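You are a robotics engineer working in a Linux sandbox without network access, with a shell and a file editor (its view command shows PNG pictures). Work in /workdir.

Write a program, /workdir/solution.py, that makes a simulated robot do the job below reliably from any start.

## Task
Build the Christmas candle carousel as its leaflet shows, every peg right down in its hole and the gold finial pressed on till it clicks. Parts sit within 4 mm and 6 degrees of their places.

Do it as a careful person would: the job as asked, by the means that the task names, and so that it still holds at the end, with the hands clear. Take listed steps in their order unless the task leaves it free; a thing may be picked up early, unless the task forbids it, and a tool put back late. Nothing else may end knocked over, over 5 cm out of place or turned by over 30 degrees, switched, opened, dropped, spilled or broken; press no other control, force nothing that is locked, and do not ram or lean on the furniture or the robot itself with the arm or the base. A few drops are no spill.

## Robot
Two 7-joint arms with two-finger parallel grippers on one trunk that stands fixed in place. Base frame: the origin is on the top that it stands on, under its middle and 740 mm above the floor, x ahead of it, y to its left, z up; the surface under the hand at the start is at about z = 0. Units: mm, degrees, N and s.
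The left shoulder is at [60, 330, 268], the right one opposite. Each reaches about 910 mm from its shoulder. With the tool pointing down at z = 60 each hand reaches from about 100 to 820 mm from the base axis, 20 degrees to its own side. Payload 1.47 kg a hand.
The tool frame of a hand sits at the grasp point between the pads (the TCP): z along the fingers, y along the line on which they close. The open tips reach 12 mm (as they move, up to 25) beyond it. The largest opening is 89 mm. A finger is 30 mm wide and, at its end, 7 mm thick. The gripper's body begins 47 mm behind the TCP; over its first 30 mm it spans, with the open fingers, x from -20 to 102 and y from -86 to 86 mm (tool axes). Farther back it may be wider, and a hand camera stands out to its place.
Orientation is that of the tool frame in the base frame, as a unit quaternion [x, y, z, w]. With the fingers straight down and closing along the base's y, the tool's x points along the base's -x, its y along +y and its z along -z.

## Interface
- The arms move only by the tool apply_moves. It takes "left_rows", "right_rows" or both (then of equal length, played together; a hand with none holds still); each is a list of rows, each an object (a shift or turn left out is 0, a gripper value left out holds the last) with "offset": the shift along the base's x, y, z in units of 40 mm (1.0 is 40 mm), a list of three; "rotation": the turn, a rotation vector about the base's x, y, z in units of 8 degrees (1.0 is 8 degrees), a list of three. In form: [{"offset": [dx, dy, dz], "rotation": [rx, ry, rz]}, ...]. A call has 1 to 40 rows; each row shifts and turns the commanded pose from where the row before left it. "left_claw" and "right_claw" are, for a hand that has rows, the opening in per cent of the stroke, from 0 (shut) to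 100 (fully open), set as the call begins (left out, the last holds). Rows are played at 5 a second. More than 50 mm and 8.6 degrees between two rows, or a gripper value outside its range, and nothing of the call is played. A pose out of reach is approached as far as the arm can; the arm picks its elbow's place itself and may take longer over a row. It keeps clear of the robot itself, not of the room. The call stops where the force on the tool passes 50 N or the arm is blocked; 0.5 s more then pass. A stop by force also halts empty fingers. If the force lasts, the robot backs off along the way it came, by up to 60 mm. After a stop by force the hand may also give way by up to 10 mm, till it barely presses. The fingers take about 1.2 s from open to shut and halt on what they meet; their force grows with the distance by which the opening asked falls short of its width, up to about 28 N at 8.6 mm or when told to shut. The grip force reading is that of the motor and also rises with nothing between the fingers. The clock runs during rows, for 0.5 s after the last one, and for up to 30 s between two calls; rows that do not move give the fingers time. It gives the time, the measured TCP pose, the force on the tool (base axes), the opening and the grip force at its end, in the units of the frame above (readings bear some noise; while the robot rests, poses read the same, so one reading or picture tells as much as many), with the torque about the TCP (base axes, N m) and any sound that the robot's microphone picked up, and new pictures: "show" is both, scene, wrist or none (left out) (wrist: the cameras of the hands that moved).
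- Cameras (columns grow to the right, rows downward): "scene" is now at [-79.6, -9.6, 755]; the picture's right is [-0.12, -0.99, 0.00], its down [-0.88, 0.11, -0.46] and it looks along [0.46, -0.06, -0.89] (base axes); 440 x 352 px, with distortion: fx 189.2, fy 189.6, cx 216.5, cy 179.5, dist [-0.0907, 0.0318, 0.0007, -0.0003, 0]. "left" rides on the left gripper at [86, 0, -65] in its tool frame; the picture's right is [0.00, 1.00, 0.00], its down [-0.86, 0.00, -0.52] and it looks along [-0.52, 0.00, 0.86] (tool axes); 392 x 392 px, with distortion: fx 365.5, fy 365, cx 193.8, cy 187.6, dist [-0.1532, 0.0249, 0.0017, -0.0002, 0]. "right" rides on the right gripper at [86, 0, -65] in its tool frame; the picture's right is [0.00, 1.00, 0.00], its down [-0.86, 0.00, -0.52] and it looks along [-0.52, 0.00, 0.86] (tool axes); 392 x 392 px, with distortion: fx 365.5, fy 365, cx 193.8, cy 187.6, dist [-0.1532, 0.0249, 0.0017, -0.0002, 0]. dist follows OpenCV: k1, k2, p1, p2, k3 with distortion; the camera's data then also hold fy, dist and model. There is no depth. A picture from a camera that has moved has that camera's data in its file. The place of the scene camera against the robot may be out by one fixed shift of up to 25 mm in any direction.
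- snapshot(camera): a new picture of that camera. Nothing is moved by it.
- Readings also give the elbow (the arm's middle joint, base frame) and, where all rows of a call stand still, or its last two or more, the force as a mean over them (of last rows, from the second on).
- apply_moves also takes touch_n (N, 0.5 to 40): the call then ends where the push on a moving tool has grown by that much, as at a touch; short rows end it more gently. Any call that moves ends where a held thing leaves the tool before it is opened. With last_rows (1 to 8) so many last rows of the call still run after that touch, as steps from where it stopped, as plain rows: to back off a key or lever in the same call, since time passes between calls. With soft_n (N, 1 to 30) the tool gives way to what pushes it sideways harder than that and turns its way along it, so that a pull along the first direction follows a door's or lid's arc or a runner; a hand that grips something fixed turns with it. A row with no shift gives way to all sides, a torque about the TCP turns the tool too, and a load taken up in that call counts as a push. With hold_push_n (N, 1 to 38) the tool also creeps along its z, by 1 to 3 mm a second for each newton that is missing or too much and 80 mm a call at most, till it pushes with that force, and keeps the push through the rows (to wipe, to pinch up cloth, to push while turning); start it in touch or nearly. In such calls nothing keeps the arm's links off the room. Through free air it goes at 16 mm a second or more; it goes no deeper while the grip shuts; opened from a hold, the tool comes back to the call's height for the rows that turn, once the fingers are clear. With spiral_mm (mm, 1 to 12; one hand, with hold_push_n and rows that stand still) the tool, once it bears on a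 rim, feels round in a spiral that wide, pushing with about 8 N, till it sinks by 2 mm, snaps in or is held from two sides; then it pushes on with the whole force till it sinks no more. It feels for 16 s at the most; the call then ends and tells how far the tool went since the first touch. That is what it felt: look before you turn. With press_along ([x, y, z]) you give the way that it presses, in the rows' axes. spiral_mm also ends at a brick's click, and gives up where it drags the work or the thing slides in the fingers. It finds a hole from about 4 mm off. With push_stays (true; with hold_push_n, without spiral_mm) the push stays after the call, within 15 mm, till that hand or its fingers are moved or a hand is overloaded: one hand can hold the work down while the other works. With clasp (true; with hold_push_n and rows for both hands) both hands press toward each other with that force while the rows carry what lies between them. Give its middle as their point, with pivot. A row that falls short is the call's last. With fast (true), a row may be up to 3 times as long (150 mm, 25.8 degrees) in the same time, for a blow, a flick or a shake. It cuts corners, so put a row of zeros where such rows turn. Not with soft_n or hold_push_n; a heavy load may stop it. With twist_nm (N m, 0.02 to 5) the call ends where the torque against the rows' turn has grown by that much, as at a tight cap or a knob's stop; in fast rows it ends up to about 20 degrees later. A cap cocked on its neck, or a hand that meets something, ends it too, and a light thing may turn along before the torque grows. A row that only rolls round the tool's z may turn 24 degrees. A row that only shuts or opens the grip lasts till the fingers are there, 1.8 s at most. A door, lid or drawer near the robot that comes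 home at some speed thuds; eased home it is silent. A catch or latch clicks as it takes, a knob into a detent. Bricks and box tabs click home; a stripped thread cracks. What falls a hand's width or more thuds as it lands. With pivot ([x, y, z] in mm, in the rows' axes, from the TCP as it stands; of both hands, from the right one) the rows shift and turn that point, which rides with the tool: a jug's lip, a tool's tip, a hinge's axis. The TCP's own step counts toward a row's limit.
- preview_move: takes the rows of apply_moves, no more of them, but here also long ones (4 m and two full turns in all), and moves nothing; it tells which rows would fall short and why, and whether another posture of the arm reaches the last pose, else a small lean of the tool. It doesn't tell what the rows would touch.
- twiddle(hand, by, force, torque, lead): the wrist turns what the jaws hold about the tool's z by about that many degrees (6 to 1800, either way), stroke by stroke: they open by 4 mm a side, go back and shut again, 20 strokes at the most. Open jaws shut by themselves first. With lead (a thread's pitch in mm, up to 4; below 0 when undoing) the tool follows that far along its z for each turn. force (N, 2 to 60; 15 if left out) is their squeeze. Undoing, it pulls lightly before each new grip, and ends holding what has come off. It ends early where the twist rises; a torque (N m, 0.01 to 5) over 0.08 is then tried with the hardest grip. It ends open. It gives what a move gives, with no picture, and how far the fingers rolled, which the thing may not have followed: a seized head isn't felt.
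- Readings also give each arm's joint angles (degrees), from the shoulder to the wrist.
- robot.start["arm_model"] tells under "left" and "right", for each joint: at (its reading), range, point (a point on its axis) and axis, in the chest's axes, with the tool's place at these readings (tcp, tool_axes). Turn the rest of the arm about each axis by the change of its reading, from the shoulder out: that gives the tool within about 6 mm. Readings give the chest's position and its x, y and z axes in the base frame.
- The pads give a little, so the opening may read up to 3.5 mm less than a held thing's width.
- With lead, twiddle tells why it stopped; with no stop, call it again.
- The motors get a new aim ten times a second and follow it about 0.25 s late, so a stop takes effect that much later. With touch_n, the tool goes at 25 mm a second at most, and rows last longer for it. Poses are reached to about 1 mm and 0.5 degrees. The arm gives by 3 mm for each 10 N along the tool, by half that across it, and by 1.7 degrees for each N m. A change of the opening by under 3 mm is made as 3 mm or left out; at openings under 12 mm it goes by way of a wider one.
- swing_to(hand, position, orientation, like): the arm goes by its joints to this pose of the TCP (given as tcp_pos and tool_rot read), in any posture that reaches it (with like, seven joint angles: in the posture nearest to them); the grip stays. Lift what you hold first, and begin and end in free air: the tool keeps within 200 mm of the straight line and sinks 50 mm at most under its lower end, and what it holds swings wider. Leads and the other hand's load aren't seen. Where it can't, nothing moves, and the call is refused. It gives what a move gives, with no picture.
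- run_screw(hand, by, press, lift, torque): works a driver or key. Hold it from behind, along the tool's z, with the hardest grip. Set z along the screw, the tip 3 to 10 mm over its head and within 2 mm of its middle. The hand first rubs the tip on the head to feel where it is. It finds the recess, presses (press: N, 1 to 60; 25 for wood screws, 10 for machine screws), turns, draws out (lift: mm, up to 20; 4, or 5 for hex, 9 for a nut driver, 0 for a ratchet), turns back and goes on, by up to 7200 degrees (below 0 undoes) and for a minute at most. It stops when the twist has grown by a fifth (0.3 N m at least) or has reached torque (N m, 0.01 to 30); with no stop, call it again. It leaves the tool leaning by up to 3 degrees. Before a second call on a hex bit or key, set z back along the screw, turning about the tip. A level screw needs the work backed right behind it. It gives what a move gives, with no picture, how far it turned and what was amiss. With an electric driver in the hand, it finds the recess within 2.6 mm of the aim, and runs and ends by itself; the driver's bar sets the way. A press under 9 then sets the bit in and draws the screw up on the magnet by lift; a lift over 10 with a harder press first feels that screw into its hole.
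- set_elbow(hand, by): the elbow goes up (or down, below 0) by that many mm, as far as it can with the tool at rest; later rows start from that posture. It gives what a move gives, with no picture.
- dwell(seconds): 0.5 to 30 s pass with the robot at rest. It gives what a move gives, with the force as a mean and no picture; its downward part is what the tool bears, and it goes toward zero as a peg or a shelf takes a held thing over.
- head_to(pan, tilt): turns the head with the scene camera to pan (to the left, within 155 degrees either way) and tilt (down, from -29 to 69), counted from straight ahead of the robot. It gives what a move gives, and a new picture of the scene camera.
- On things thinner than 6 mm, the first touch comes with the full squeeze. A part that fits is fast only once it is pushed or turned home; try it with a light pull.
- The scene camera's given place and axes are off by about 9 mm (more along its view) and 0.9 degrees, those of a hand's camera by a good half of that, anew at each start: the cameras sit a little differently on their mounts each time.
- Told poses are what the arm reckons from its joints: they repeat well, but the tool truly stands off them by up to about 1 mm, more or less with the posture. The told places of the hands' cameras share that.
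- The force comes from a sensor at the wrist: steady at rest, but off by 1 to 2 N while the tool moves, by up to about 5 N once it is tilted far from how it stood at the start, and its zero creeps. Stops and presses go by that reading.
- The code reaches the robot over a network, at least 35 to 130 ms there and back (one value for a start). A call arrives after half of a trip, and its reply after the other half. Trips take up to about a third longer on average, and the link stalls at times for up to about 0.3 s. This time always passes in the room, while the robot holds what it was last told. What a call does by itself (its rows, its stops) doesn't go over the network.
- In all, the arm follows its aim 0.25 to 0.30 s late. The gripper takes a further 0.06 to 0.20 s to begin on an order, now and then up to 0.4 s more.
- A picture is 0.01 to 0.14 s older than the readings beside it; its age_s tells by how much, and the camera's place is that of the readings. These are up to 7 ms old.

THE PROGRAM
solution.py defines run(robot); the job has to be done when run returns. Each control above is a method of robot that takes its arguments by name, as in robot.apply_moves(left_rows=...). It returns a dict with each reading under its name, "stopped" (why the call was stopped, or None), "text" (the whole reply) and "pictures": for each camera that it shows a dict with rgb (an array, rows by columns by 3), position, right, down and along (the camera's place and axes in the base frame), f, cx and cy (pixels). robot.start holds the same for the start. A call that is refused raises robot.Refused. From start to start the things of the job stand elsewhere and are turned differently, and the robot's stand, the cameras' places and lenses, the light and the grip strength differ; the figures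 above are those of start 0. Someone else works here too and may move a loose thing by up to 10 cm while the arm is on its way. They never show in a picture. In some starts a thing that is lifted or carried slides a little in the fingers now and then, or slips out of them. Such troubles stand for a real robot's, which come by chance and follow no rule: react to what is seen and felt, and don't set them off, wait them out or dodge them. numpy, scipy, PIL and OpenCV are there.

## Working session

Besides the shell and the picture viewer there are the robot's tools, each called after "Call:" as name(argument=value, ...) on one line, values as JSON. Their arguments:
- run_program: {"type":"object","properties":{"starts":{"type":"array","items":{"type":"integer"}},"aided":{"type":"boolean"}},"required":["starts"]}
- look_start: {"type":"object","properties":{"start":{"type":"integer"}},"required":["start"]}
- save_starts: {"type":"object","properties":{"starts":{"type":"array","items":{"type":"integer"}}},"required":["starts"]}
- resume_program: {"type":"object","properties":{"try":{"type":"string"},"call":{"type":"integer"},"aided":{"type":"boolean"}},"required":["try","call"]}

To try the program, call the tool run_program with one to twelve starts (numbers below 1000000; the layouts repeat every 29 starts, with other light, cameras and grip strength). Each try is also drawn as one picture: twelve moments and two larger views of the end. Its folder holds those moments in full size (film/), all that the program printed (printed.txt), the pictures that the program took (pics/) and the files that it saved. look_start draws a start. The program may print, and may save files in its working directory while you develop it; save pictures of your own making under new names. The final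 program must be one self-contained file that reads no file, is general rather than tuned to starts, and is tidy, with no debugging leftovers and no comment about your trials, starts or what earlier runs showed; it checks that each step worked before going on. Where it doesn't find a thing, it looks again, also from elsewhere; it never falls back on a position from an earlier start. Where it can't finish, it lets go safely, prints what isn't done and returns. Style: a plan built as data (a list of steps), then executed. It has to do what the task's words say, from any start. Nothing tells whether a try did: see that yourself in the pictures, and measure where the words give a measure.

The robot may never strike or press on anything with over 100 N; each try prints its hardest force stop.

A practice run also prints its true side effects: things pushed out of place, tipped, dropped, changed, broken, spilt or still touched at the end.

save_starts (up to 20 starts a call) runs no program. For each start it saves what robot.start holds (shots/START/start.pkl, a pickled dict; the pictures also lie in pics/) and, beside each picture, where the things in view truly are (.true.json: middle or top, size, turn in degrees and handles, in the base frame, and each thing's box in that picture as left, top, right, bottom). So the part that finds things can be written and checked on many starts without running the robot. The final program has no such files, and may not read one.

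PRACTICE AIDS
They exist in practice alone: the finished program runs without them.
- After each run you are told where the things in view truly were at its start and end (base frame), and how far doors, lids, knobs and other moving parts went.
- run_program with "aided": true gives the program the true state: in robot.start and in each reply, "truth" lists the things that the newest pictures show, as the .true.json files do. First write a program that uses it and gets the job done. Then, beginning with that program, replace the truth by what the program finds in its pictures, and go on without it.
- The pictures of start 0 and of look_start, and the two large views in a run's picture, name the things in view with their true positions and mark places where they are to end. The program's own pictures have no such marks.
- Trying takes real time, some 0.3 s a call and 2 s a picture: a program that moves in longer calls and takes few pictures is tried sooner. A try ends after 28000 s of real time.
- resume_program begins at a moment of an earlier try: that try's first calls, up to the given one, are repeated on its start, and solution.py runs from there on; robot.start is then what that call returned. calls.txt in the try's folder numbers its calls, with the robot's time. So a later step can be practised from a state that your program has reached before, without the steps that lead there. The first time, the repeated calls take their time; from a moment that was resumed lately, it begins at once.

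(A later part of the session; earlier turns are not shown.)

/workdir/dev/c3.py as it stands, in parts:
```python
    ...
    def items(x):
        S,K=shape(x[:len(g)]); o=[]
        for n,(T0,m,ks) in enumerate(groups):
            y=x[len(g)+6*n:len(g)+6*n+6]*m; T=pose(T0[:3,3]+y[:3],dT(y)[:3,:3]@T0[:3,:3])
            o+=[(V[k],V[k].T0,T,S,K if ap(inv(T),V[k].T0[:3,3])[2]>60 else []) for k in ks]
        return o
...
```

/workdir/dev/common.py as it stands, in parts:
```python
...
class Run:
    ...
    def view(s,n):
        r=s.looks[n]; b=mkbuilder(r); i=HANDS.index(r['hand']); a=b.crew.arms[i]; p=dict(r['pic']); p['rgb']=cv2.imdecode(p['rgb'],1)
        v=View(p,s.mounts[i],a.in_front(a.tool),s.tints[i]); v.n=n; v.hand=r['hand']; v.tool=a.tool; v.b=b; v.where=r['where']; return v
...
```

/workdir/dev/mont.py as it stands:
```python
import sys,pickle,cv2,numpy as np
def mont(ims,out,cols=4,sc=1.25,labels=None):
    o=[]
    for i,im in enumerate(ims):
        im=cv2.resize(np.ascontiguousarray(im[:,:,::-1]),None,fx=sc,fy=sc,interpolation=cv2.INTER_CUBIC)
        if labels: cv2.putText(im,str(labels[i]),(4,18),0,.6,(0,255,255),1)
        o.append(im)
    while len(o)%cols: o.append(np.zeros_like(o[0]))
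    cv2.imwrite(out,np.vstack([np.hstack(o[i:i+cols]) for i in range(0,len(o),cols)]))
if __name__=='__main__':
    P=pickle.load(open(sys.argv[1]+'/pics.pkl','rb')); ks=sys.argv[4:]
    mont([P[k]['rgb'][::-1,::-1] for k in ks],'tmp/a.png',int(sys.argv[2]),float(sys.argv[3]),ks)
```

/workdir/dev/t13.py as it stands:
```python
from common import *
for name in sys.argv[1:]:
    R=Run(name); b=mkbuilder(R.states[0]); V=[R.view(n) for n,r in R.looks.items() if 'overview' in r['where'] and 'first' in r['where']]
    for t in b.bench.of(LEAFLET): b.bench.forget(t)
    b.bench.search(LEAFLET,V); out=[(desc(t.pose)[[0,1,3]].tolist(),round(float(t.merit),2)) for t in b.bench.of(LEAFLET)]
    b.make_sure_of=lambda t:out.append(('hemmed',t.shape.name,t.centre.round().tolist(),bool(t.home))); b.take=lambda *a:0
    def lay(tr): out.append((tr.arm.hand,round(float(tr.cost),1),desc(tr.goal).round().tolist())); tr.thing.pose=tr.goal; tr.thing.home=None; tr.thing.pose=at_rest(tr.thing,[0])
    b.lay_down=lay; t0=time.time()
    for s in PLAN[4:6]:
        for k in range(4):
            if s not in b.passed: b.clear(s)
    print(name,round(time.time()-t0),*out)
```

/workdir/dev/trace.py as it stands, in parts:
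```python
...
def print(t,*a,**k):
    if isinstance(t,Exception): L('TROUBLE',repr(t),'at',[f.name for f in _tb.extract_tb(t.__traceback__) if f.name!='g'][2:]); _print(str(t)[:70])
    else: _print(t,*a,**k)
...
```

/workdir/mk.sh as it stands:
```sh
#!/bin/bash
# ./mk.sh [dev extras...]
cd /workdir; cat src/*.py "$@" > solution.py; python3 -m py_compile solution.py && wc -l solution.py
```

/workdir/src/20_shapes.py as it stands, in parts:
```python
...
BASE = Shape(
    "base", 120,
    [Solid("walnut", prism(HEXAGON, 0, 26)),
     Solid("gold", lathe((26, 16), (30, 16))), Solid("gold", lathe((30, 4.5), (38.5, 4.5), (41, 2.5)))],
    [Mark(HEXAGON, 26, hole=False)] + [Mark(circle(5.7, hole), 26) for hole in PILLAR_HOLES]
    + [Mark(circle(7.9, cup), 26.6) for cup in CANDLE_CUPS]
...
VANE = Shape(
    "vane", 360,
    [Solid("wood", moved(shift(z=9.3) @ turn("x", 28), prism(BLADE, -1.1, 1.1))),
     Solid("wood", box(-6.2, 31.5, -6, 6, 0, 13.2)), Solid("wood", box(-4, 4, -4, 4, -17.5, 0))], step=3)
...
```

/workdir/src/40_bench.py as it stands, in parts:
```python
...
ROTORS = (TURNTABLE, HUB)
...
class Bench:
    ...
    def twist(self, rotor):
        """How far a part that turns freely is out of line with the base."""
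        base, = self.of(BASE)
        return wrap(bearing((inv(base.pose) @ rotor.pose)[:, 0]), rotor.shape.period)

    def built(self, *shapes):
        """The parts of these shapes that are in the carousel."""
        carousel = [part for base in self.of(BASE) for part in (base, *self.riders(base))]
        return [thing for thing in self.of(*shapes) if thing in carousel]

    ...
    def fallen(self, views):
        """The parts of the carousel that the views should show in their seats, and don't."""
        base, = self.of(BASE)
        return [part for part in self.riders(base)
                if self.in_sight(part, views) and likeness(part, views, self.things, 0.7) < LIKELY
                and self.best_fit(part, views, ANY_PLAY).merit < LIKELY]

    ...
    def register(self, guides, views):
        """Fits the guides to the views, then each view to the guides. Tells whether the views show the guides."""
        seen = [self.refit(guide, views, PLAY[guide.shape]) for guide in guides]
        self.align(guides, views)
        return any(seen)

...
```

```bash
cd /workdir && cat src/60_arm.py src/75_crew.py src/78_seating.py
```

```text
# ---------------------------------------------------------------- an arm

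class Trouble(Exception):
    """Something went otherwise than planned; the step may be tried anew."""


# Balls that cover the links: link, place from the shoulder with all joints at zero, and radius.
BALLS = np.array(sorted({(link, x, side * y, z, radius) for side in (-1, 1) for link, x, y, z, radius in [
    (0, 0, 0, 0, 62), (1, 0, 48, 0, 58), (1, 0, 36, 90, 62), (1, 0, 0, 170, 60), (2, 20, 0, 235, 58),
    (3, 52, 0, 293, 58), (3, 52, 48, 293, 54), (3, 15, 44, 365, 56), (3, -25, 25, 435, 56), (4, -25, 0, 500, 50),
    (4, -25, 0, 565, 62), (5, -25, 0, 635, 78), (5, -101, 0, 625, 50), (5, -101, 0, 690, 50), (6, -101, 0, 745, 50)]}))
LINK, RADIUS = BALLS[:, 0], BALLS[:, 4]
LONG_STRIDE, SHORT_STRIDE = (70, 60, 80, 80, 100, 80, 170), (15, 15, 20, 20, 25, 20, 45)
REST = np.array([5.0, -42.0, -21.0, 113.0, -15.0, 107.0, -67.0])


class Arm:
    """One arm with its gripper and camera. The readings are shared with the other arm."""

    def __init__(self, robot, readings, hand):
        self.robot, self.readings, self.hand = robot, readings, hand
        self.chain = Chain(readings["arm_model"][hand], np.array(readings["chest position"]))
        self.shoulder = self.chain.points[0]
        upright = inv(self.chain.links(np.zeros(7))[LINK])
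        self.ball_places = upright @ np.c_[BALLS[:, 1:4] + self.shoulder, np.ones(len(BALLS))][:, :, None]
        self.mount, self.clicks, self.tried = np.eye(4), 0, []
        self.other = self.tint = self.held = self.grip = self.lost = None

    @property
    def tool(self):
        axes = Rotation.from_quat(self.readings[f"{self.hand}_tool_rot"]).as_matrix()
        return pose(self.readings[f"{self.hand}_tcp_pos"], axes)

    @property
    def joints(self):
        return np.array(self.readings[f"{self.hand}_joint angles"], float)

    @property
    def opening(self):
        return float(np.clip(self.readings[f"{self.hand}_gripper_width"], 0, STROKE))

    @property
    def force(self):
        return np.array(self.readings[f"{self.hand}_force"], float)

    @property
    def resting(self):
        return np.abs(self.joints - REST).max() < 8

    def balls(self, postures):
        return (self.chain.links(postures)[..., LINK, :, :] @ self.ball_places)[..., :3, 0]

    def call(self, control, **arguments):
        reply = dict(getattr(self.robot, control)(**arguments))
        self.readings.update(reply)
        self.clicks += any(word in str(reply.get("heard")) for word in ("snap", "click"))
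        parted = "left the tool" in (reply["stopped"] or "")
        if self.held:
            self.held.pose = self.tool @ self.grip
            if parted or self.opening < 2:
                self.lost, self.held = self.held, None
                raise Trouble(f"the {self.lost.shape.name} slipped out of the {self.hand} hand")
        elif parted:
            reply["stopped"] = None
        return reply

    def rows(self, steps):
        return {f"{self.hand}_rows": [{"offset": (step[:3] / 40).tolist(), "rotation": (step[3:] / 8).tolist()}
                                      for step in np.array(steps, float)]}

    def reaches(self, *stops):
        """Whether the robot's own control would take the tool straight through these poses."""
        steps = [difference(start, end) for start, end in zip((self.tool, *stops), stops)]
        return "every row is in reach" in self.robot.preview_move(**self.rows(steps))["text"]

    def play(self, steps, opening=None, **options):
        """Plays shifts and turns, each as one row."""
        if opening is not None:
            options[f"{self.hand}_claw"] = float(np.clip(100 * opening / STROKE, 0, 100))
        reply = self.call("apply_moves", **self.rows(steps), **options)
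        if reply["stopped"] and not ("touch_n" in options and "as much as was asked" in reply["stopped"]):
            raise Trouble(f"the {self.hand} arm {reply['stopped']}")
        return reply

    def glide(self, target, step=40.0, **options):
        """Goes straight to the pose, by so many mm a row. Tells whether a touch ended the move."""
        for _ in range(2):
            poses = [self.tool] + line(self.tool, target, step, min(8.0, step))
            steps = [difference(start, end) for start, end in zip(poses, poses[1:])]
            if any(self.play(steps[k:k + 40], **options)["stopped"] for k in range(0, len(steps), 40)):
                return True
            distance, angle = apart(self.tool, target)
            if distance < 10 and angle < 4:
                return False
        raise Trouble(f"the {self.hand} arm fell short by {distance:.0f} mm and {angle:.0f} degrees")

    def press(self, most):
        """Presses straight down, a little harder each time, up to that force. Tells whether something has clicked."""
        start, zero, clicks, total = self.tool, self.force[2], self.clicks, np.zeros(6)
        while self.clicks == clicks and self.force[2] - zero < most and total[2] > -45:
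            step = 0.6 * difference(self.tool, start)
            step[2] = -2.0
            self.play([step])
            total += step
        self.play([-total / 4] * 4)
        return self.clicks > clicks

    def settle(self, target, within=0.3):
        """Corrects the last fraction of a mm. Each correction rides on a hop, as the arm ignores tiny moves."""
        hop = np.array([0, 0, 2.6, 0, 0, 0])
        for gain in (0.8, 0.5, 0.4):
            miss = difference(self.tool, target)
            foot = (target - self.tool) @ (self.grip if self.held else np.eye(4))[:, 3]
            if norm(foot[:2]) < within and abs(foot[2]) < 1 and norm(miss[3:]) < 0.6:
                return
            self.play([gain * miss + hop, -hop])

    def swing(self, posture, stride=LONG_STRIDE):
        """Goes to a posture by the joints, in stages that are short enough to keep to the planned way.

        Where a stage is refused, the arm takes shorter ones, and at last feels its way straight on.
        """
        stages = int(np.ceil((np.abs(posture - self.joints) / stride).max()))
        for stage in np.linspace(self.joints, posture, stages + 1)[1:]:
            tool = self.chain.tool_at(stage)
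            try:
                stopped = self.call("swing_to", hand=self.hand, position=tool[:3, 3].tolist(), like=stage.tolist(),
                                    orientation=Rotation.from_matrix(tool[:3, :3]).as_quat().tolist())["stopped"]
            except self.robot.Refused:
                stopped = self.glide(tool, touch_n=7) if stride == SHORT_STRIDE else self.swing(stage, SHORT_STRIDE)
            if stopped:
                raise Trouble(f"the {self.hand} arm was stopped on its way")

    def travel(self, way):
        """Glides to the poses and swings to the postures of a way."""
        for leg in way:
            if leg.ndim == 1:
                self.swing(leg)
            elif max(apart(self.tool, leg)) > 2:
                self.glide(leg)

    def set_opening(self, opening):
        if abs(opening - self.opening) > 1.5:
            self.play([np.zeros(6)], opening)

    def let_go(self, clearance):
        self.held = None
        self.set_opening(min(STROKE, self.opening + 2 * clearance))

    def in_front(self, tool):
        return [Thing(fingers(round(self.opening)), tool), Thing(gripper(round(self.other.opening)), self.other.tool)]

    def camera_at(self, tool):
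        return Camera(tool @ CAMERA, self.mount, self.in_front(tool))

    def look(self):
        picture = self.play([np.zeros(6)], show="wrist")["pictures"][self.hand]
        view = View(picture, self.mount, self.in_front(self.tool), self.tint)
        self.tint = view.tint
        return view


# ---------------------------------------------------------------- both arms: getting about and looking

class Crew:
    """Both arms. One works at a time; the other rests aside or lends its camera."""

    def __init__(self, robot, bench):
        readings = dict(robot.start)
        self.bench = bench
        self.arms = left, right = [Arm(robot, readings, hand) for hand in HANDS]
        left.other, right.other = right, left
        self.surveyed = False

    @property
    def held(self):
        return [arm.held for arm in self.arms if arm.held]

    def space(self, arm, without=(), other_postures=None, besides=()):
        things = [thing for thing in (*self.bench.obstacles, *besides) if thing not in (arm.held, *without)]
        postures = [arm.other.joints] if other_postures is None else other_postures
        return Space(arm, things, np.array(postures), floor=75.0 if self.surveyed else 205.0)

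    def rise(self):
        """Leaves the start for the rest postures, above anything that may stand on the mat."""
        for arm in self.arms:
            arm.glide(shift(min(arm.tool[0, 3], 380), arm.tool[1, 3], 420) @ DOWN)
        self.park(*sorted(self.arms, key=lambda arm: -abs(arm.tool[1, 3])))

    def park(self, *arms):
        """Takes the arms to their rest postures. Where one is hemmed in, either of them makes room."""
        for arm, _ in product(arms, range(6)):
            if not arm.resting:
                for find, one in product((Space.way_to_rest, Space.detour_to_rest, Space.way_aside), (arm, arm.other)):
                    way = None if one.resting else find(self.space(one))
                    if way:
                        one.travel(way)
                        break
        if not all(arm.resting for arm in arms):
            raise Trouble("an arm found no way back to its rest")

    def withdraw(self, arm):
        """Draws a hand out from among the things: upwards with a load, else back along its fingers."""
        for _ in range(6):
            if self.space(arm).carries(arm.joints[None], 6):
                break
            arm.glide(shift(z=30) @ arm.tool if arm.held else arm.tool @ shift(z=-30), 5, touch_n=8)

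    def go(self, arm, stops):
        """Takes the arm to the first stop, fit to go on through the others."""
        self.park(arm.other)
        way = self.space(arm).way(stops)
        if way is None:
            self.park(arm)
            way = self.space(arm).way(stops)
        arm.travel(way or [])
        if way is None or not arm.reaches(*stops[1:]):
            arm.tried.append(stops[1])
            raise Trouble(f"the {arm.hand} arm found no free way")

    def view_from(self, arm, tools, other_postures=None):
        """A list with the view from the first of the tool poses that the arm can get to, if any."""
        space = self.space(arm, other_postures=other_postures)
        for tool in tools:
            way = space.way([tool]) if space.gap(moved(tool, gripper(round(arm.opening)).cloud)) > 22 else None
            if way:
                arm.travel(way)
                return [arm.look()]
        return []

    def overview(self, arm, x, y):
        """A list with a view of the mat round this place."""
        self.park(arm.other)
        self.open(arm)
        heading = SIDE[arm.hand] * np.interp(SIDE[arm.hand] * y, (330, 570), (0, 40 if x < 300 else 10))
        pitch = np.interp(x, (190, 420, 600), (8 if abs(heading) > 20 else -5, 15, 25))
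        options = product((0, -50, 50), (0, -10, 10, 20), (0, 20, -20, 40, -40))
        return self.view_from(arm, [camera_pose((x, y, 0), 530 + farther, heading + aside, pitch + flatter) @ inv(CAMERA)
                                    for farther, flatter, aside in options])

    def open(self, arm, opening=STROKE):
        """Sets the opening of an empty hand, where there is room for it."""
        if not arm.held:
            if opening > arm.opening + 1.5 and self.space(arm).gap(moved(arm.tool, gripper(round(opening)).cloud)) < 12:
                self.park(arm)
            arm.set_opening(opening)

    def close_view(self, arm, thing, earlier, guides=(), other_postures=None, distances=(230, 290)):
        """A list with the view that adds the most to what earlier cameras tell about the thing and the guides."""
        hinge = pose((thing.centre + thing.pose[:3, 3]) / 2 if guides else thing.centre)
        space = self.space(arm, other_postures=other_postures)
        subjects = [(one, [other for other in self.bench.things + self.bench.fixtures if other is not one])
                    for one in (thing, *guides)]
        known = [[Trace(camera, one, others, hinge) for camera in earlier] for one, others in subjects]
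        hand, ranked = gripper(round(arm.opening)).cloud, []
        for heading, pitch in product(range(0, 360, 15), (45, 60, 75) if guides else (20, 45)):
            for distance in distances:
                tool = camera_pose(hinge[:3, 3], distance, heading, pitch) @ inv(CAMERA)
                points = moved(tool, hand)
                if points[:, 2].min() > 70 and space.gap(points) > 22 and space.postures([tool]):
                    added = [Trace(arm.camera_at(tool), one, others, hinge) for one, others in subjects]
                    cost = doubt(known[0] + added[:1]) + 0.02 * doubt(added[:1])
                    if guides:
                        cost += doubt(known[-1] + added[-1:]) + 0.02 * doubt(added[1:])
                    ranked.append((cost, tool))
                    break
        return self.view_from(arm, [tool for _, tool in sorted(ranked, key=lambda entry: entry[0])], other_postures)

    def calibrate(self, arm):
        """Finds how the hand's camera sits on its mount, from views of the base. Gives the widest of them."""
        views = []
        for y in (self.bench.middle, 200, -200):
            views = self.overview(arm, 380, y)
            self.bench.search(BASE, views)
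            if self.bench.of(BASE):
                break
        else:
            raise Trouble("the base isn't to be seen")
        base, = self.bench.of(BASE)
        above, side = shift(*base.pose[:2, 3], 260), SIDE[arm.hand]
        choices = [[above @ turn("z", (yaw + more) * side) @ DOWN for more in (0, -25, 25)] for yaw in (-20, 70, 160)]
        choices += [[camera_pose(base.centre, distance, heading * side, 31) @ inv(CAMERA) for distance in (420, 470)]
                    for heading in (60, -30, 30, -60, 90, 0)]
        for tools in choices:
            if len(views) < 5:
                views += self.view_from(arm, tools)
        for _ in range(2):
            sightings = [fitted(base, [view], (7, 7, 7, 1, 1, 1)) for view in views]
            sightings = [fitted(Thing(BASE, at), [view], (2, 2, 2, 1, 1, 1)) for view, at in zip(views, sightings)]
            arm.mount[:], miss = mount_from(views, sightings)
            if miss > 1 or not self.bench.refit(base, views, (7, 7, 0.1, 0.1, 0.1, 2)):
                arm.mount[:] = np.eye(4)
                self.bench.forget(base)
                raise Trouble("the views of the base don't agree")
        return views[:1]

    def sweep(self, arm, aside=0.0):
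        """Views of the arm's half of the mat."""
        side, middle = SIDE[arm.hand], self.bench.middle
        places = [(420, middle + 15 + 95 * side), (190, 130 * side), (420, middle + 25 + 355 * side), (190, 570 * side)]
        return [view for x, y in places if self.bench.on_mat((x, y - 120 * side))
                for view in self.overview(arm, x + aside, y + aside)]

    def first_survey(self):
        views = []
        for arm in self.arms:
            views += self.calibrate(arm)
            views += self.sweep(arm)
        self.bench.review(views)
        self.surveyed = True

    def survey(self, aside):
        views = [view for arm in self.arms for view in self.sweep(arm, aside)]
        self.bench.review(views, self.held)

    def look_round(self, place):
        """Views of a place from above and from two sides."""
        arm = self.nearer_arm(place)
        views = self.overview(arm, *place[:2])
        outward = bearing(place - arm.shoulder)
        for side in (-1, 1):
            options = product((400, 470), (32, 20), (80, 50, 110, 20))
            views += self.view_from(arm, [camera_pose((*place[:2], 20), distance, outward + side * aside, pitch) @ inv(CAMERA)
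                                          for distance, pitch, aside in options])
        return views

    def look_at_carousel(self):
        """Views of the carousel from three sides, as far as a free hand gets there."""
        base, = self.bench.of(BASE)
        arm, middle = self.nearer_arm(base.centre), np.mean([part.centre for part in (base, *self.bench.riders(base))], axis=0)
        self.park(arm.other)
        self.open(arm)
        views = []
        for aside in (-70, 0, 70):
            options = product((1, 0.7, 0.4), (50, 40, 30), (380, 330))
            views += self.view_from(arm, [
                camera_pose(middle, distance, bearing(middle - arm.shoulder) + share * aside, pitch) @ inv(CAMERA)
                for share, pitch, distance in options])
        return views

    def nearer_arm(self, point):
        return min(self.arms, key=lambda arm: (bool(arm.held), abs(norm((point - arm.shoulder)[:2]) - 350)))

    def inspect(self, thing):
        """Measures a loose thing from two sides. Tells whether it is still there."""
        arm = self.nearer_arm(thing.centre)
        self.park(arm.other)
        self.open(arm)
        views = self.close_view(arm, thing, [])
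        views += self.close_view(arm, thing, views)
        return self.confirm(thing, views), views

    def confirm(self, thing, views):
        """Refits a thing and the holders beside it. Tells whether the views show it."""
        for holder in self.bench.of(STAND, RACK):
            if norm(holder.cloud - thing.centre, axis=1).min() < thing.shape.radius + 25:
                self.bench.refit(holder, views, (1, 1, 0.2, 0.1, 0.1, 0.3))
        return self.bench.refit(thing, views, (2, 2, 0.3, 1, 1, 2) if thing.home else looseness(thing, 3))


# ---------------------------------------------------------------- seating a part

HOVER = 35.0
# How far beside the measured place a part is tried, go by go.
SEARCH_RADII = (0, 0, 0, 0.8, 0, 0.8, 1.2, 1.5, 1.8, 2.0)


def sits_right(part):
    """Whether the part is straight and right down in its hole; the finial may still wait for its press."""
    off = inv(in_its_hole(part)) @ part.pose
    return norm(off[:3, 3]) < (5.5 if part.shape is FINIAL else 3.5) and angle_between(off[:3, 2], UP) < 5.5


class Seating:
    """Sets the part in a hand into its seat, with the other hand's camera looking on."""

    def __init__(self, crew, transfer, step):
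        self.crew, self.bench, self.transfer, self.step = crew, crew.bench, transfer, step
        self.arm, self.part, self.lookers = transfer.arm, transfer.thing, [transfer.arm]
        self.parent, = self.bench.built(step.parent)
        self.guides = self.bench.built(*step.guides)
        self.hole = inv(self.parent.pose) @ transfer.goal

    @property
    def seat(self):
        return self.parent.pose @ self.hole

    @property
    def height(self):
        return (inv(self.seat) @ self.part.pose)[2, 3]

    @property
    def stops(self):
        return [self.tool_at(self.step.entry + HOVER), self.tool_at(0), self.tool_at(0) @ shift(z=-BACK_OFF)]

    def tool_at(self, height):
        return self.seat @ shift(z=height) @ inv(self.arm.grip)

    def look(self):
        return [arm.look() for arm in self.lookers]

    def approach(self):
        """Brings the part over its seat. Tells whether it still sits in the hand as was planned."""
        self.crew.open(self.arm.other)
        self.crew.go(self.arm, self.stops)
        self.measure(self.look())
        return max(apart(self.transfer.grasp.frame, inv(self.arm.grip))) < 7

    def insert(self):
        """Measures and tries, till the part is right down in its hole."""
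        arm, entry = self.arm, self.step.entry
        self.crew.go(arm, self.stops)
        arm.glide(self.tool_at(entry + 12), 5, touch_n=4)
        views = []
        for attempt, radius in enumerate(SEARCH_RADII):
            views = self.look() if attempt % 4 else self.post_onlooker(views[1:])
            before = self.tool_at(entry)
            if not self.measure(views) or self.bench.fallen(views):
                raise Trouble("the carousel isn't as it was")
            distance, angle = apart(before, self.tool_at(entry))
            arm.glide(self.tool_at(entry + 5), 4)
            if angle < 4 and distance < 5 or attempt > 1:
                if self.push_in(shift(*polar(radius, 137.5 * attempt))):
                    return
                arm.glide(shift(z=entry + 5 - self.height) @ arm.tool, 4)
        arm.tried.append(self.tool_at(0))
        raise Trouble(f"the {self.part.shape.name} won't go in")

    def post_onlooker(self, earlier):
        """Takes the other hand to where it sees what this one and the earlier views don't. Gives the views of both."""
        arm = self.arm
        path = self.crew.space(arm, other_postures=[REST]).followed(arm.joints, self.stops[1:])
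        swept = [arm.joints] if path is None else [arm.joints, *path]
        views = [arm.look()]
        views += self.crew.close_view(arm.other, self.part, views + earlier, self.guides, swept, (230, 270, 320))
        self.lookers = [arm, arm.other][:len(views)]
        return views

    def measure(self, views):
        """Finds where the guides are, and how the part sits in the hand. Tells whether the views show the guides."""
        there = self.bench.register(self.guides, views)
        part, hinge = self.part, self.arm.tool @ shift(z=15)
        others = [other for other in self.bench.things if other is not part]
        guesses = []
        for tilt in (0, -12, 12, -25, 25, -40, 40, -60, 60):
            guess = Thing(part.shape, hinge @ turn("y", tilt) @ inv(hinge) @ part.pose)
            for spread in ((3, 0.8, 4, 2, 5, 2), (1, 0.7, 1, 1, 2, 1)):
                guess.pose = fitted(guess, views, spread, others, hinge)
            guess.merit = likeness(guess, views, others, 0.7) - abs(tilt) / 400
            guesses.append(guess)
            if guess.merit > GOOD:
                break
        best = max(guesses, key=lambda one: one.merit)
        if best.merit > LIKELY:
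            part.pose, part.merit = nearest_twin(part.shape, best.pose, part.pose), best.merit
            self.arm.grip = inv(self.arm.tool) @ part.pose
        return there

    def push_in(self, aside):
        """Lowers the part gently, shifted by so much. Tells whether it has gone all the way down."""
        arm, entry, short = self.arm, self.step.entry, self.transfer.short
        arm.settle(aside @ self.tool_at(entry + 2))
        arm.glide(aside @ self.tool_at(max(entry - 7, short)), 1, touch_n=2.5)
        if self.height > entry - 3:
            return False
        for force in (3, 7):
            if self.height > short + 1:
                arm.glide(aside @ self.tool_at(short or -force), 2, touch_n=force)
        return self.height < short + (5.5 if self.part.shape is FINIAL else 2.5)

    def release(self):
        """Lets go, backs off and checks that the part has stayed in its seat."""
        arm, part = self.arm, self.part
        arm.let_go(self.transfer.leave_clearance)
        part.pose, part.home = nearest_twin(part.shape, self.seat, self.parent.pose), self.parent
        arm.glide(arm.tool @ shift(z=-BACK_OFF), 6)
        views = self.look()
        self.bench.register(self.guides, views)
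        if not self.bench.refit(part, views, ANY_PLAY) or not sits_right(part) or self.bench.fallen(views):
            raise Trouble(f"the carousel looks wrong after setting the {part.shape.name}")
```

```bash
cd /workdir/dev && (timeout 570 python3 t13.py 014_start0 014_start1 016_start2 014_start3 016_start4 > ../tmp/o1.txt 2>&1 & timeout 570 python3 t13.py 016_start5 016_start6 016_start7 016_start8 > ../tmp/o2.txt 2>&1; wait); cat ../tmp/o1.txt ../tmp/o2.txt
```

```text
014_start0 2 ([725.9, 59.1, 175.5], 0.6)
014_start1 3 ([518.1, 668.4, -1.0], 0.56) ('hemmed', 'vane', [410.0, 324.0, 29.0], True) ('left', 3.5, [80.0, -137.0, 18.0, -30.0, 11.0, -15.0])
016_start2 7 ([474.5, 325.1, 0.8], 0.7) ('hemmed', 'vane', [396.0, 276.0, 30.0], True) ('left', 4.2, [524.0, -80.0, 18.0, 120.0, 11.0, -15.0])
014_start3 0 ([719.3, 224.9, 178.6], 0.78)
016_start4 0 ([495.3, 367.1, -1.5], 0.73)
016_start5 8 ([518.9, 375.1, 0.2], 0.8) ('hemmed', 'vane', [417.0, 335.0, 28.0], True) ('left', 4.4, [120.0, -137.0, 18.0, -30.0, 11.0, -15.0])
016_start6 3 ([518.4, 76.7, -0.7], 0.74) ('hemmed', 'vane', [476.0, -142.0, 12.0], False) ('right', 13.0, [204.0, -560.0, 18.0, 120.0, 12.0, -28.0])
016_start7 4 ([464.7, 63.0, 2.7], 0.67) ('hemmed', 'vane', [370.0, -17.0, 25.0], True) ('right', 2.3, [454.0, -520.0, 18.0, 0.0, 11.0, -15.0])
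016_start8 0 ([519.9, 155.8, 1.1], 0.73)
```

```bash
cd /workdir && cat src/70_grasps.py; cat dev/t5.py dev/common.py dev/trace.py
```

```text
# ---------------------------------------------------------------- grasps

BACK_OFF = 65.0

# Width between the pads, and the height on the upright part that they reach down to.
UPRIGHT_GRIPS = {TURNTABLE: (26, 15), TREE: (28, 14.5), TOADSTOOL: (29.6, 21.5), PILLAR: (17.3, 102), CANDLE: (14, 41),
                 CROWN: (30, 12.5), SPINDLE: (12, 129), HUB: (58, 4), FINIAL: (22, 15)}
# Heights on the axis of a lying part at which slanted pads may begin.
SLANTED_GRIPS = {TREE: (18, 20.5), TOADSTOOL: (24, 28), PILLAR: (113,), CANDLE: (52,), SPINDLE: (134,), FINIAL: (17.5,)}


@dataclass(eq=False)
class Grasp:
    """The tool's pose in the part's frame, and the opening when it is shut."""
    frame: np.ndarray
    width: float
    cost: float


def grasp_by_corner(at, width, lean, corner, cost):
    """The grasp that leans about the y axis of a frame and has the pads' lower corner at this x and z."""
    side = 1 if lean >= 0 else -1
    frame = at @ shift(side * corner[0], 0, corner[1]) @ turn("y", lean) @ DOWN @ shift(16 * side, 0, -fingertip(width))
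    return Grasp(frame, width, cost)


def grasps_from_above(at, width, floor, leans, cost=0.0):
    for lean, shallower in product(leans, (0, 2.5)):
        across = np.interp(abs(lean), (0, 15, 30, 60, 90), (16, 11, 7, 0, -5))
        yield grasp_by_corner(at, width, lean, (across, floor + shallower), cost + abs(lean) / 20 + shallower)


def slanted_grasps(shape):
    width = UPRIGHT_GRIPS[shape][0]
    for lean, start, spare in product((-55, -45, -35, 35, 45, 55), SLANTED_GRIPS[shape], (1.3, 2.7, 4.2, 6)):
        beyond, slant = width / 2 - spare, np.radians(abs(lean))
        if beyond > 3.5:
            lower = 32 - beyond / np.cos(slant)
            corner = lower * np.cos(slant), start - lower * np.sin(slant)
            yield grasp_by_corner(np.eye(4), width, lean, corner, spare / 2 + start - SLANTED_GRIPS[shape][0])


@lru_cache(maxsize=None)
def grasps(shape, lying, turning):
    """The grasps for a part that stands or lies; for turning it over there are more."""
    if shape is VANE:
        found = [grasp for x in (15, 9) for grasp in grasps_from_above(shift(x), 12, 1.5, range(-30, 31, 15), 3 - x / 5)]
        if turning:
            for roll in (-90, 90):
                found += grasps_from_above(shift(22, 0, 6.6) @ turn("x", roll), 13.2, -4, range(-30, 31, 15))
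            found += grasps_from_above(turn("x", 180) @ turn("z", 90), 8, 2, range(-90, 91, 15))
            for roll in (-150, -130, -40, 25, 40, 55, 120):
                width = 12 * abs(np.cos(np.radians(roll))) + 13.2 * abs(np.sin(np.radians(roll)))
                found += grasps_from_above(shift(17, 0, 6.6) @ turn("x", roll), width, -6.5, (-30, -15, 0, 15, 30), 8)
    elif lying and shape in SLANTED_GRIPS:
        found = list(slanted_grasps(shape))
        if turning:
            width = UPRIGHT_GRIPS[shape][0]
            found += grasps_from_above(shift(z=SLANTED_GRIPS[shape][0] + 4) @ turn("y", 90), width, -width / 4, (0,))
    else:
        found = list(grasps_from_above(np.eye(4), *UPRIGHT_GRIPS[shape], range(-45, 46, 15)))
    found = [grasp for grasp in found if box_distance(
        gripper_boxes(grasp.width, grasp.width + 8), moved(inv(grasp.frame), shape.cloud)).min() > -0.7]
    spins = (0, 180) if shape is VANE else range(0, 360, 15)
    return [Grasp(turn("z", spin) @ grasp.frame, grasp.width, grasp.cost) for grasp in found for spin in spins]


@dataclass(eq=False)
class Transfer:
    """How a hand takes a thing and where it sets it. The fingers open by so much a side at either end."""
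    arm: Arm
    thing: Thing
    grasp: Grasp
    goal: np.ndarray
    take_clearance: float
    leave_clearance: float
    short: float
    cost: float


def awkwardness(arm, tools, width):
    """A quick cost for tool poses: higher near those that were tried, endless where they lean too far or meet the mat."""
    tilt = np.degrees(np.arccos(np.clip(-tools[..., 2, 2], -1, 1)))
    reach = norm((tools[..., :3, 3] - 240 * tools[..., :3, 2] - arm.shoulder)[..., :2], axis=-1)
    lowest = (tools[..., 2, :3] @ box_corners(gripper_boxes(width, width + 6)).T).min(-1) + tools[..., 2, 3]
    cost = (tilt / 35) ** 2 + ((reach - 400) / 220) ** 2
    for tried in arm.tried:
        off = (tools - tried)[..., :3, :] ** 2
        cost = cost + (off[..., 3].sum(-1) < 50 ** 2) * (0.7 + 3 * np.exp(-4 * off[..., :3].sum((-1, -2))))
    return np.where((tilt < 65) & (lowest > 1) & (reach < 730), cost, np.inf)


def unhandiness(space, thing):
    """A quick cost for taking a thing as it lies, so that it can be seated."""
    choice = grasps(thing.shape, thing.pose[2, 2] < 0.8, False)
    tools = thing.pose @ np.array([grasp.frame for grasp in choice])
    cost = awkwardness(space.arm, tools, choice[0].width)
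    wrists = (tools[:, :3, 3] - 170 * tools[:, :3, 2])[np.isfinite(cost)]
    room = np.minimum(space.tree.query(wrists, distance_upper_bound=100)[0], 100)
    return (cost[np.isfinite(cost)] + (100 - room) / 8).min(initial=np.inf)


def finger_room(space, tool, width, clearances):
    """How far the fingers can open there with the way back free, and a cost for the tightness; or None."""
    best = None
    for clearance in clearances:
        boxes = gripper_boxes(width, min(STROKE, width + 2 * clearance))
        boxes[:, 0, 2] -= BACK_OFF
        gaps = space.box_gaps(tool, boxes)
        tips, body = gaps[:4].min(), gaps[4:].min()
        if tips < 0.9 or body < 3:
            break
        cost = 0.3 * max(0, 5 - tips) + 0.2 * max(0, 16 - body) + 0.25 * (clearances[-1] - clearance)
        best = min(best or (cost, clearance), (cost, clearance))
    return best


def room_to_take(space, thing, grasp, above):
    tool = thing.pose @ grasp.frame
    room = finger_room(space, tool, grasp.width, (2.5, 5, 9))
    shut = gripper_boxes(grasp.width, grasp.width)
    if room and all(space.box_gaps(shift(z=z) @ tool, shut).min() > 1 for z in (20, above)):
        for posture in space.postures([tool @ shift(z=-BACK_OFF), tool, shift(z=above) @ tool]):
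            return room[0] + space.strain(posture[None])[0], room[1]
    return None


def can_take(space, thing, above):
    """Whether the space's arm has room for a sound grasp on the thing."""
    return any(grasp.cost + awkwardness(space.arm, thing.pose @ grasp.frame, grasp.width) < 8
               and room_to_take(space, thing, grasp, above) for grasp in grasps(thing.shape, thing.pose[2, 2] < 0.8, True))


def room_to_leave(space, tool, width, above, shorts):
    """As finger_room, and how far short of the goal the thing has to be let go."""
    for short in shorts:
        at = shift(z=short) @ tool
        room = finger_room(space, at, width, (2.5, 5))
        if room:
            if all(space.box_gaps(shift(z=z) @ tool, gripper_boxes(width, width)).min() > 2 for z in (20, above)):
                for posture in space.postures([shift(z=above) @ tool, at, at @ shift(z=-BACK_OFF)]):
                    return room[0] + 0.6 * short + space.strain(posture[None])[0], room[1], short
            break
    return None


def best_transfer(space, thing, choice, goals, above, shorts, limit):
    """The best way for the space's arm to bring the thing to one of the goals, each a cost and a pose; or None."""
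    arm, frames = space.arm, np.array([grasp.frame for grasp in choice])
    takes, leaves = thing.pose @ frames, np.array([goal for _, goal in goals]) @ frames[:, None]
    costs = np.add.outer([grasp.cost for grasp in choice], [cost for cost, _ in goals])
    costs = costs + 0.1 * (3 - (takes[:, None, :3, :3] * leaves[..., :3, :3]).sum((2, 3)))
    for width in {grasp.width for grasp in choice}:
        rows = np.array([grasp.width == width for grasp in choice])
        costs[rows] += awkwardness(arm, takes[rows], width)[:, None] + awkwardness(arm, leaves[rows], width)
    taking, leaving, best = {0: (0, 0)} if arm.held else {}, {}, None
    for row, column in zip(*np.unravel_index(np.argsort(costs, axis=None), costs.shape)):
        effort = len(taking) + len(leaving)
        if costs[row, column] + effort / 40 * (best is not None) >= limit or effort > 900:
            break
        grasp, key = choice[row], (leaves[row, column] * (20, 20, 20, 1)).round().astype(int).tobytes()
        if row not in taking and leaving.get(key, True):
            taking[row] = room_to_take(space, thing, grasp, above)
        if key not in leaving and taking.get(row):
            leaving[key] = room_to_leave(space, leaves[row, column], grasp.width, above, shorts)
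        if taking.get(row) and leaving.get(key):
            cost = costs[row, column] + taking[row][0] + leaving[key][0]
            if cost < limit:
                limit, best = cost, Transfer(arm, thing, grasp, goals[column][1], taking[row][1], *leaving[key][1:], cost)
    return best
from common import *
def direct(b,t,step):
    p,=b.bench.built(step.parent); return b.choose(t,[(0,p.pose@s@turn('z',k)) for s in b.bench.free_seats(step) for k in range(0,360,step.shape.period or 15)],step.entry+HOVER,False)
for name in sys.argv[1:]:
    b=mkbuilder(Run(name).states[0]); out=[]
    for step in INSERTS:
        for t in b.parts(step.shape):
            t0=time.time(); tr=direct(b,t,step); k=''
            if not tr: tr=b.choose(t,b.free_places(t),45,True); k='relay '
            out.append(f"{t.shape.name[:4]} {k}{tr and tr.arm.hand[0]}{tr and round(tr.cost,1)}")
            p,=b.bench.built(step.parent); t.pose=tr.goal if tr and not k else p.pose@b.bench.free_seats(step)[0]; t.home=p
    print(name,', '.join(out))
import pickle,time,glob,sys,json,os
sys.path.insert(0,'/workdir/dev')
from mont import mont
for _f in sorted(glob.glob('/workdir/src/*.py')): exec(compile(open(_f).read(),_f,'exec'))
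np.set_printoptions(precision=2,suppress=True,linewidth=170)
def toolpose(read,h): return pose(read[h+'_tcp_pos'],Rotation.from_quat(read[h+'_tool_rot']).as_matrix())
def load(run,mounts=None):
    P=pickle.load(open(f'/workdir/runs/{run}/pics.pkl','rb')); V={}
    if mounts is None:
        cal=pickle.load(open('/workdir/tmp/cal0.pkl','rb')); mounts={h:motion(cal[h[0].upper()]) for h in HANDS}; mounts['scene']=np.eye(4)
    for k,p in P.items():
        h=p.get('hand') or ('right' if k.startswith(('baseR','cr','rack')) else 'left')
        v=View(p,mounts[h]); v.hand=h; v.read=p.get('read')
        if h!='scene':
            v.tool=toolpose(v.read,h) if v.read else v.told@inv(CAMERA)
            v.in_front=[Thing(fingers(round(v.read[h+'_gripper_width']) if v.read else 89),v.tool)]
        V[k]=v
    return V,mounts
def draw(v,things,size=400,crop=True,others=(),gamma=.8,pad=10,more=(),raw=False):
    uv=[v.pixels(outline(v,t.shape,t.pose,[o for o in list(others)+list(things) if o is not t])[0]) for t in things]
    al=np.vstack(uv+[np.zeros((0,2))])
    if crop and len(al): lo,hi=al.min(0),al.max(0); c=(lo+hi)/2; h=(hi-lo).max()/2+pad
    else: c=v.middle; h=v.size.max()/2-14
    sc=size/2/h*(1 if v.size[0]!=v.size[1] else -1)
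    A=np.array([[sc,0,size/2-sc*c[0]],[0,sc,size/2-sc*c[1]]])
    im=(255*(cv2.warpAffine(v.image,A,(size,size),flags=cv2.INTER_CUBIC).clip(0,255)/255)**gamma).astype(np.uint8)
    uv+=[v.pixels(outline(v,t.shape,t.pose,[o for o in more if o is not t])[0]) for t in more if t not in things]
    if raw: return im
    for u,col in zip(uv,[(0,255,255),(255,0,255),(0,255,0),(80,120,255)]*20):
        for p in u@A[:,:2].T+A[:,2]: cv2.circle(im,(int(p[0]*16),int(p[1]*16)),12,col,-1,cv2.LINE_AA,4)
    return im
def show(ims,cols=4,labels=None,out='/workdir/tmp/a.png'): mont(ims,out,cols,1,labels)
def desc(T): return np.r_[T[:3,3],Rotation.from_matrix(T[:3,:3]).as_euler('ZYX',degrees=True)].round(1)
NAMES={'carousel base':BASE,'round turntable':TURNTABLE,'toadstool':TOADSTOOL,'fir tree':TREE,'turned pillar':PILLAR,'candle':CANDLE,'three-cornered crown':CROWN,'long spindle':SPINDLE,'fan hub':HUB,'fan vane':VANE}
def truth(start):
    T={}
    for f in glob.glob(f'/workdir/shots/{start}/pics/*.true.json'):
        for t in json.load(open(f))['things']: T[(t['name'],tuple(t['centre']))]=t
    out=[]
    for t in T.values():
        s=NAMES.get(t['name'])
        if s and t['tilt']<3: out.append(Thing(s,shift(*t['centre'])@turn('z',t['yaw'])@shift(*-s.centre)))
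    return out
def fit(S,P,vs,spread,others=(),hinge=None): return fitted(Thing(S,P),vs,spread,others,hinge)
def sup(v,S,F,o=()): return edge_support(v,Thing(S,F),o)[0]
SH={s.name:s for s in list(globals().values()) if isinstance(s,Shape)}
def stream(f):
    out=[]; f=open(f,'rb')
    while True:
        try: out.append(pickle.load(f))
        except Exception: return out
def mkthings(rec):
    T=[Thing(SH[n],p.copy(),None,m) for n,p,h,m in rec['things']]
    for t,(n,p,h,m) in zip(T,rec['things']): t.home=None if h is None else T[h]
    return T
class FakeRobot:
    class Refused(Exception): pass
    def __init__(s,read): s.start=read
    def preview_move(s,**k): return dict(text="every row is in reach")
def mkbuilder(rec):
    b=Builder(FakeRobot(rec["read"]),PLAN); b.bench.things=T=mkthings(rec); b.crew.surveyed=True
    for a,r in zip(b.crew.arms,rec['arms']):
        a.mount[:]=r['mount']; a.tint=r['tint']; a.grip=r['grip']; a.held=None if r['held'] is None else T[r['held']]
    return b
class Run:
    def __init__(s,name):
        s.dir=glob.glob(f'/workdir/runs/{name}')[0]; s.looks={r['n']:r for r in stream(s.dir+'/looks.pkl')}; s.states=stream(s.dir+'/states.pkl')
        s.mounts=[a['mount'] for a in s.states[-1]['arms']]; s.tints=[a['tint'] for a in s.states[-1]['arms']]
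    def view(s,n):
        r=s.looks[n]; b=mkbuilder(r); i=HANDS.index(r['hand']); a=b.crew.arms[i]; p=dict(r['pic']); p['rgb']=cv2.imdecode(p['rgb'],1)
        v=View(p,s.mounts[i],a.in_front(a.tool),s.tints[i]); v.n=n; v.hand=r['hand']; v.tool=a.tool; v.b=b; v.where=r['where']; return v
    def state(s,call): return mkbuilder([r for r in s.states if r['call']<=call][-1])


# ================= dev trace (not part of the final program)
import warnings; warnings.filterwarnings('ignore','Gimbal')
import pickle as _pk, time as _time, traceback as _tb, sys as _sys
np.set_printoptions(precision=1,suppress=True,linewidth=200)
_S=dict(calls=0,looks=0,t=0.0,b=None,t0=_time.time())
_log=open('log.txt','w'); _rec=open('looks.pkl','wb'); _st=open('states.pkl','wb')
def L(*a):
    print(f"[{_S['calls']} {_S['t']:.0f}s]",*a,file=_log); _log.flush()
def _d(T): return np.r_[T[:3,3],Rotation.from_matrix(T[:3,:3]).as_euler('ZYX',degrees=True)].round(1)
def _six(T): return np.r_[T[:3,3],rotvec(T)].round(1)
def _things():
    T=_S['b'].bench.things
    return [(t.shape.name,t.pose.copy(),T.index(t.home) if t.home in T else None,t.merit) for t in T]
def _state():
    b=_S['b']; T=b.bench.things
    return dict(call=_S['calls'],things=_things(),read={k:v for k,v in b.crew.arms[0].readings.items() if k not in('pictures','truth','text')},
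        arms=[dict(mount=a.mount.copy(),tint=a.tint,held=T.index(a.held) if a.held in T else None,grip=a.grip) for a in b.crew.arms])
def _wrap(cls,name,before=None,after=None):
    if not hasattr(cls,name): return
    f=getattr(cls,name)
    def g(self,*a,**k):
        c=before(self,*a,**k) if before else None
        r=f(self,*a,**k)
        if after: after(self,r,c,*a,**k)
        return r
    setattr(cls,name,g)
def _where():
    f=_sys._getframe(); out=[]
    while f:
        n=f.f_code.co_name
        if n not in('g','call','play','h','run','_run','build','proceed','advance','add_part','seat','<lambda>','<genexpr>') and not n.startswith('_'): out.append(n)
        if n=='run': break
        f=f.f_back
    return '/'.join(out[::-1])
class _Robot:
    def __init__(s,r): s.r=r; s.start=r.start; s.Refused=r.Refused; s.keys=set(r.start)
    def __getattr__(s,n):
        def h(**k):
            if n=='preview_move':
                r=s.r.preview_move(**k)
                if 'every row' not in r['text']: L('PREVIEW',r['text'][:150],_where())
                return r
            _S['calls']+=1
            try: r=getattr(s.r,n)(**k)
            except s.Refused as e: L('REFUSED',n,e); raise
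            _S['t']=r.get('time',0); hand=k.get('hand') or ('left' if 'left_rows' in k else 'right')
            extra={x:r[x] for x in r if x not in s.keys and not any(y in x for y in('mean force','joints allow','truth','stopped in'))}
            o={x:k[x] for x in k if x not in('left_rows','right_rows','position','orientation','like','hand')}
            L('   .',_where(),hand[0],np.array(r[hand+'_tcp_pos']),'F',np.array(r[hand+'_force']),'w',r[hand+'_gripper_width'],o or '',('STOP '+r['stopped'][11:90]) if r['stopped'] else '')
            if extra: L('SOUND',str(extra)[:150],_where())
            if r.get('truth'): _S['truth']=r['truth']
            return r
        return h
def _look(a,v,c):
    _S['looks']+=1; v.n=_S['looks']; p=dict(a.readings['pictures'][a.hand]); p['rgb']=cv2.imencode('.png',np.asarray(p['rgb'],np.uint8))[1]
    _pk.dump(dict(_state(),n=v.n,hand=a.hand,pic=p,where=_where(),truth=_S.pop('truth',None)),_rec); _rec.flush()
    L('  look',v.n,a.hand,_where())
_wrap(Arm,'look',after=_look)
_wrap(Builder,'__init__',after=lambda b,r,c,*a:_S.update(b=b))
def _adv(b,step):
    L('=== advance',step,'real',round(_time.time()-_S['t0']),'cpu',round(_time.process_time())); _pk.dump(_state(),_st); _st.flush()
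_wrap(Builder,'advance',_adv)
def _ch(b,t,t0,thing,goals,above,turning):
    L('choose',thing.shape.name,_d(thing.pose),'turning' if turning else 'direct',round(_time.process_time()-t0,1),'s ->',
      t and (t.arm.hand,'cost',round(float(t.cost),1),'grasp',_d(t.grasp.frame).tolist(),'take',_d(thing.pose@t.grasp.frame@DOWN)[3:].tolist(),'leave',_d(t.goal@t.grasp.frame@DOWN).tolist(),'goal',_d(t.goal)[3:].tolist(),t.take_clearance,t.leave_clearance,t.short))
_wrap(Builder,'choose',lambda *a:_time.process_time(),_ch)
def _rf(b,r,p0,thing,views,*a,**k): L('    refit',thing.shape.name,[getattr(v,'n',0) for v in views],r and round(float(thing.merit),2),'d',np.r_[(thing.pose-p0)[:3,3],rotvec(thing.pose@inv(p0))],'->',_d(thing.pose))
_wrap(Bench,'refit',lambda b,t,*a,**k:t.pose,_rf)
def _me(s,r,g0,views): arm=s.arm; L('  measure',arm.held.shape.name,[v.n for v in views],r,round(float(arm.held.merit),2),'dgrip',np.r_[(arm.grip-g0)[:3,3],rotvec(arm.grip@inv(g0))])
_wrap(Seating,'measure',lambda s,*a,**k:s.arm.grip,_me)
def _se(b,r,old,shape,*a,**k):
    for t in b.things:
        if t not in old: L('  found',t.shape.name,round(float(t.merit),2),_d(t.pose))
    if b.missing(shape): L('  MISSING',shape.name,b.missing(shape))
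_wrap(Bench,'search',lambda b,*a,**k:list(b.things),_se)
_wrap(Bench,'forget',lambda b,t:L('  forget',t.shape.name,_d(t.pose)))
_wrap(Crew,'calibrate',after=lambda c,r,_,arm:L('mount',arm.hand,_six(arm.mount)))
_print=print
def print(t,*a,**k):
    if isinstance(t,Exception): L('TROUBLE',repr(t),'at',[f.name for f in _tb.extract_tb(t.__traceback__) if f.name!='g'][2:]); _print(str(t)[:70])
    else: _print(t,*a,**k)
_wrap(Seating,'__init__',after=lambda s,*a:_S.update(seat=s))
def _gl(a,r,c,*x,**k):
    s=_S.get('seat')
    if s and a.held is s.part and 'insert' in _where() and 'travel' not in _where():
        g,t=s.seat,s.part; L('    at',np.r_[(t.pose-g)[:3,3],rotvec(t.pose@inv(g))],'touch' if r else '',k)
_wrap(Arm,'glide',after=_gl); _wrap(Arm,'settle',after=_gl)
def _off(t):
    b=_S['b'].bench.of(BASE)[0]; y=lambda u:round(float(wrap(bearing((inv(b.pose)@u.pose)[:,0]),60 if u.shape in(HUB,VANE) else 120)),1)
    return t.shape.name,_six(inv(in_its_hole(t))@t.pose).tolist(),round(float(t.merit),2),*(['yaw',y(t)] if t.shape.period else []),*(['parent yaw',y(t.home)] if t.home.shape in(HUB,TURNTABLE) else [])
_wrap(Seating,'release',after=lambda s,r,c:L('SEATED',*_off(s.part)))
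_wrap(Builder,'audit',after=lambda b,r,c:L('AUDIT',r,[round(float(b.bench.twist(t)),1) for t in b.bench.built(*ROTORS)]))
_wrap(Bench,'fallen',after=lambda b,r,c,v:r and L('FALLEN',[t.shape.name for t in r],[x.n for x in v]))
_wrap(Bench,'twist',after=lambda b,r,c,t:'line_up' in _where() and L('  twist',t.shape.name,round(float(r),1)))
_run=run
def run(robot):
    try: _run(_Robot(robot))
    except Exception:
        L('CRASH',_tb.format_exc()); print(_tb.format_exc()[-600:])
    finally:
        if _S['b']: _pk.dump(_state(),_st); _st.flush()
        L('end real',round(_time.time()-_S['t0']),'cpu',round(_time.process_time()))
```

```bash
cd /workdir/dev && (timeout 570 python3 t5.py 014_start0 016_start2  > ../tmp/o1.txt 2>&1 & timeout 570 python3 t5.py 016_start6 016_start7 > ../tmp/o2.txt 2>&1; wait); cat ../tmp/o1.txt ../tmp/o2.txt
cat > t14.py <<'E'
from common import *
for name in sys.argv[1:]:
    R=Run(name); ns=[n for n,r in R.looks.items() if 'audit' in r['where']]
    ns=[n for n in ns if len(R.view(n).b.bench.built(VANE))==6][:3]
    V=[R.view(n) for n in ns]; b=V[-1].b; t0=time.time()
    a=[round(float(b.bench.twist(t)),1) for t in b.bench.built(*ROTORS)]
    ok=b.bench.register(b.bench.built(BASE,*ROTORS),V)
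    print(name,ns,a,ok,[round(float(b.bench.twist(t)),1) for t in b.bench.built(*ROTORS)],[t.shape.name for t in b.bench.fallen(V)],round(time.time()-t0))
E
python3 t14.py 016_start4 016_start5 016_start7 016_start8
```

```text
014_start0 turn r0.5, fir  r14.1, fir  r0.8, toad l0.6, pill l1.5, pill r0.1, pill r2.0, cand r3.0, cand r2.0, cand r1.9, crow r0.5, spin r0.1, hub r1.9, fini l11.2, vane l2.9, vane l2.6, vane l2.5, vane l3.5, vane l6.5, vane r3.9
016_start2 turn r3.2, fir  r0.5, fir  r0.6, toad l4.9, pill l0.1, pill r0.2, pill l1.3, cand l2.9, cand l1.0, cand r2.4, crow l2.3, spin l0.3, hub l4.9, fini l4.7, vane l2.5, vane l3.2, vane l3.8, vane l3.7, vane l4.3, vane l3.8
016_start6 turn r0.6, fir  l6.1, fir  r1.0, toad l0.5, pill r1.8, pill r1.0, pill r1.4, cand r0.8, cand r2.8, cand r3.2, crow r0.2, spin r0.1, hub r2.0, fini l8.8, vane l3.1, vane relay NoneNone, vane relay l13.7, vane r3.5, vane relay l14.7, vane relay l4.2
016_start7 turn l1.3, fir  r1.1, fir  r3.4, toad r2.6, pill r2.8, pill r1.6, pill r2.6, cand r1.5, cand r3.0, cand r3.8, crow r1.1, spin r0.4, hub r3.0, fini l5.5, vane l4.4, vane l3.0, vane l5.6, vane l4.4, vane r6.7, vane relay r18.5
016_start4 [161, 162, 163] [-0.3, -1.3] True [-2.7, 2.9] [] 4
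016_start5 [154, 155, 156] [0.4, 9.6] True [1.7, 6.7] [] 2
016_start7 [179, 180, 181] [-0.2, -1.4] True [2.6, -3.4] [] 2
016_start8 [164, 165, 166] [-1.1, -6.0] True [-1.2, -3.1] [] 3
```

```bash
cd /workdir && ./mk.sh dev/trace.py && df -h . | tail -1
```

```text
2502 solution.py
/dev/vda        252G  2.4G   79G   3% /
```

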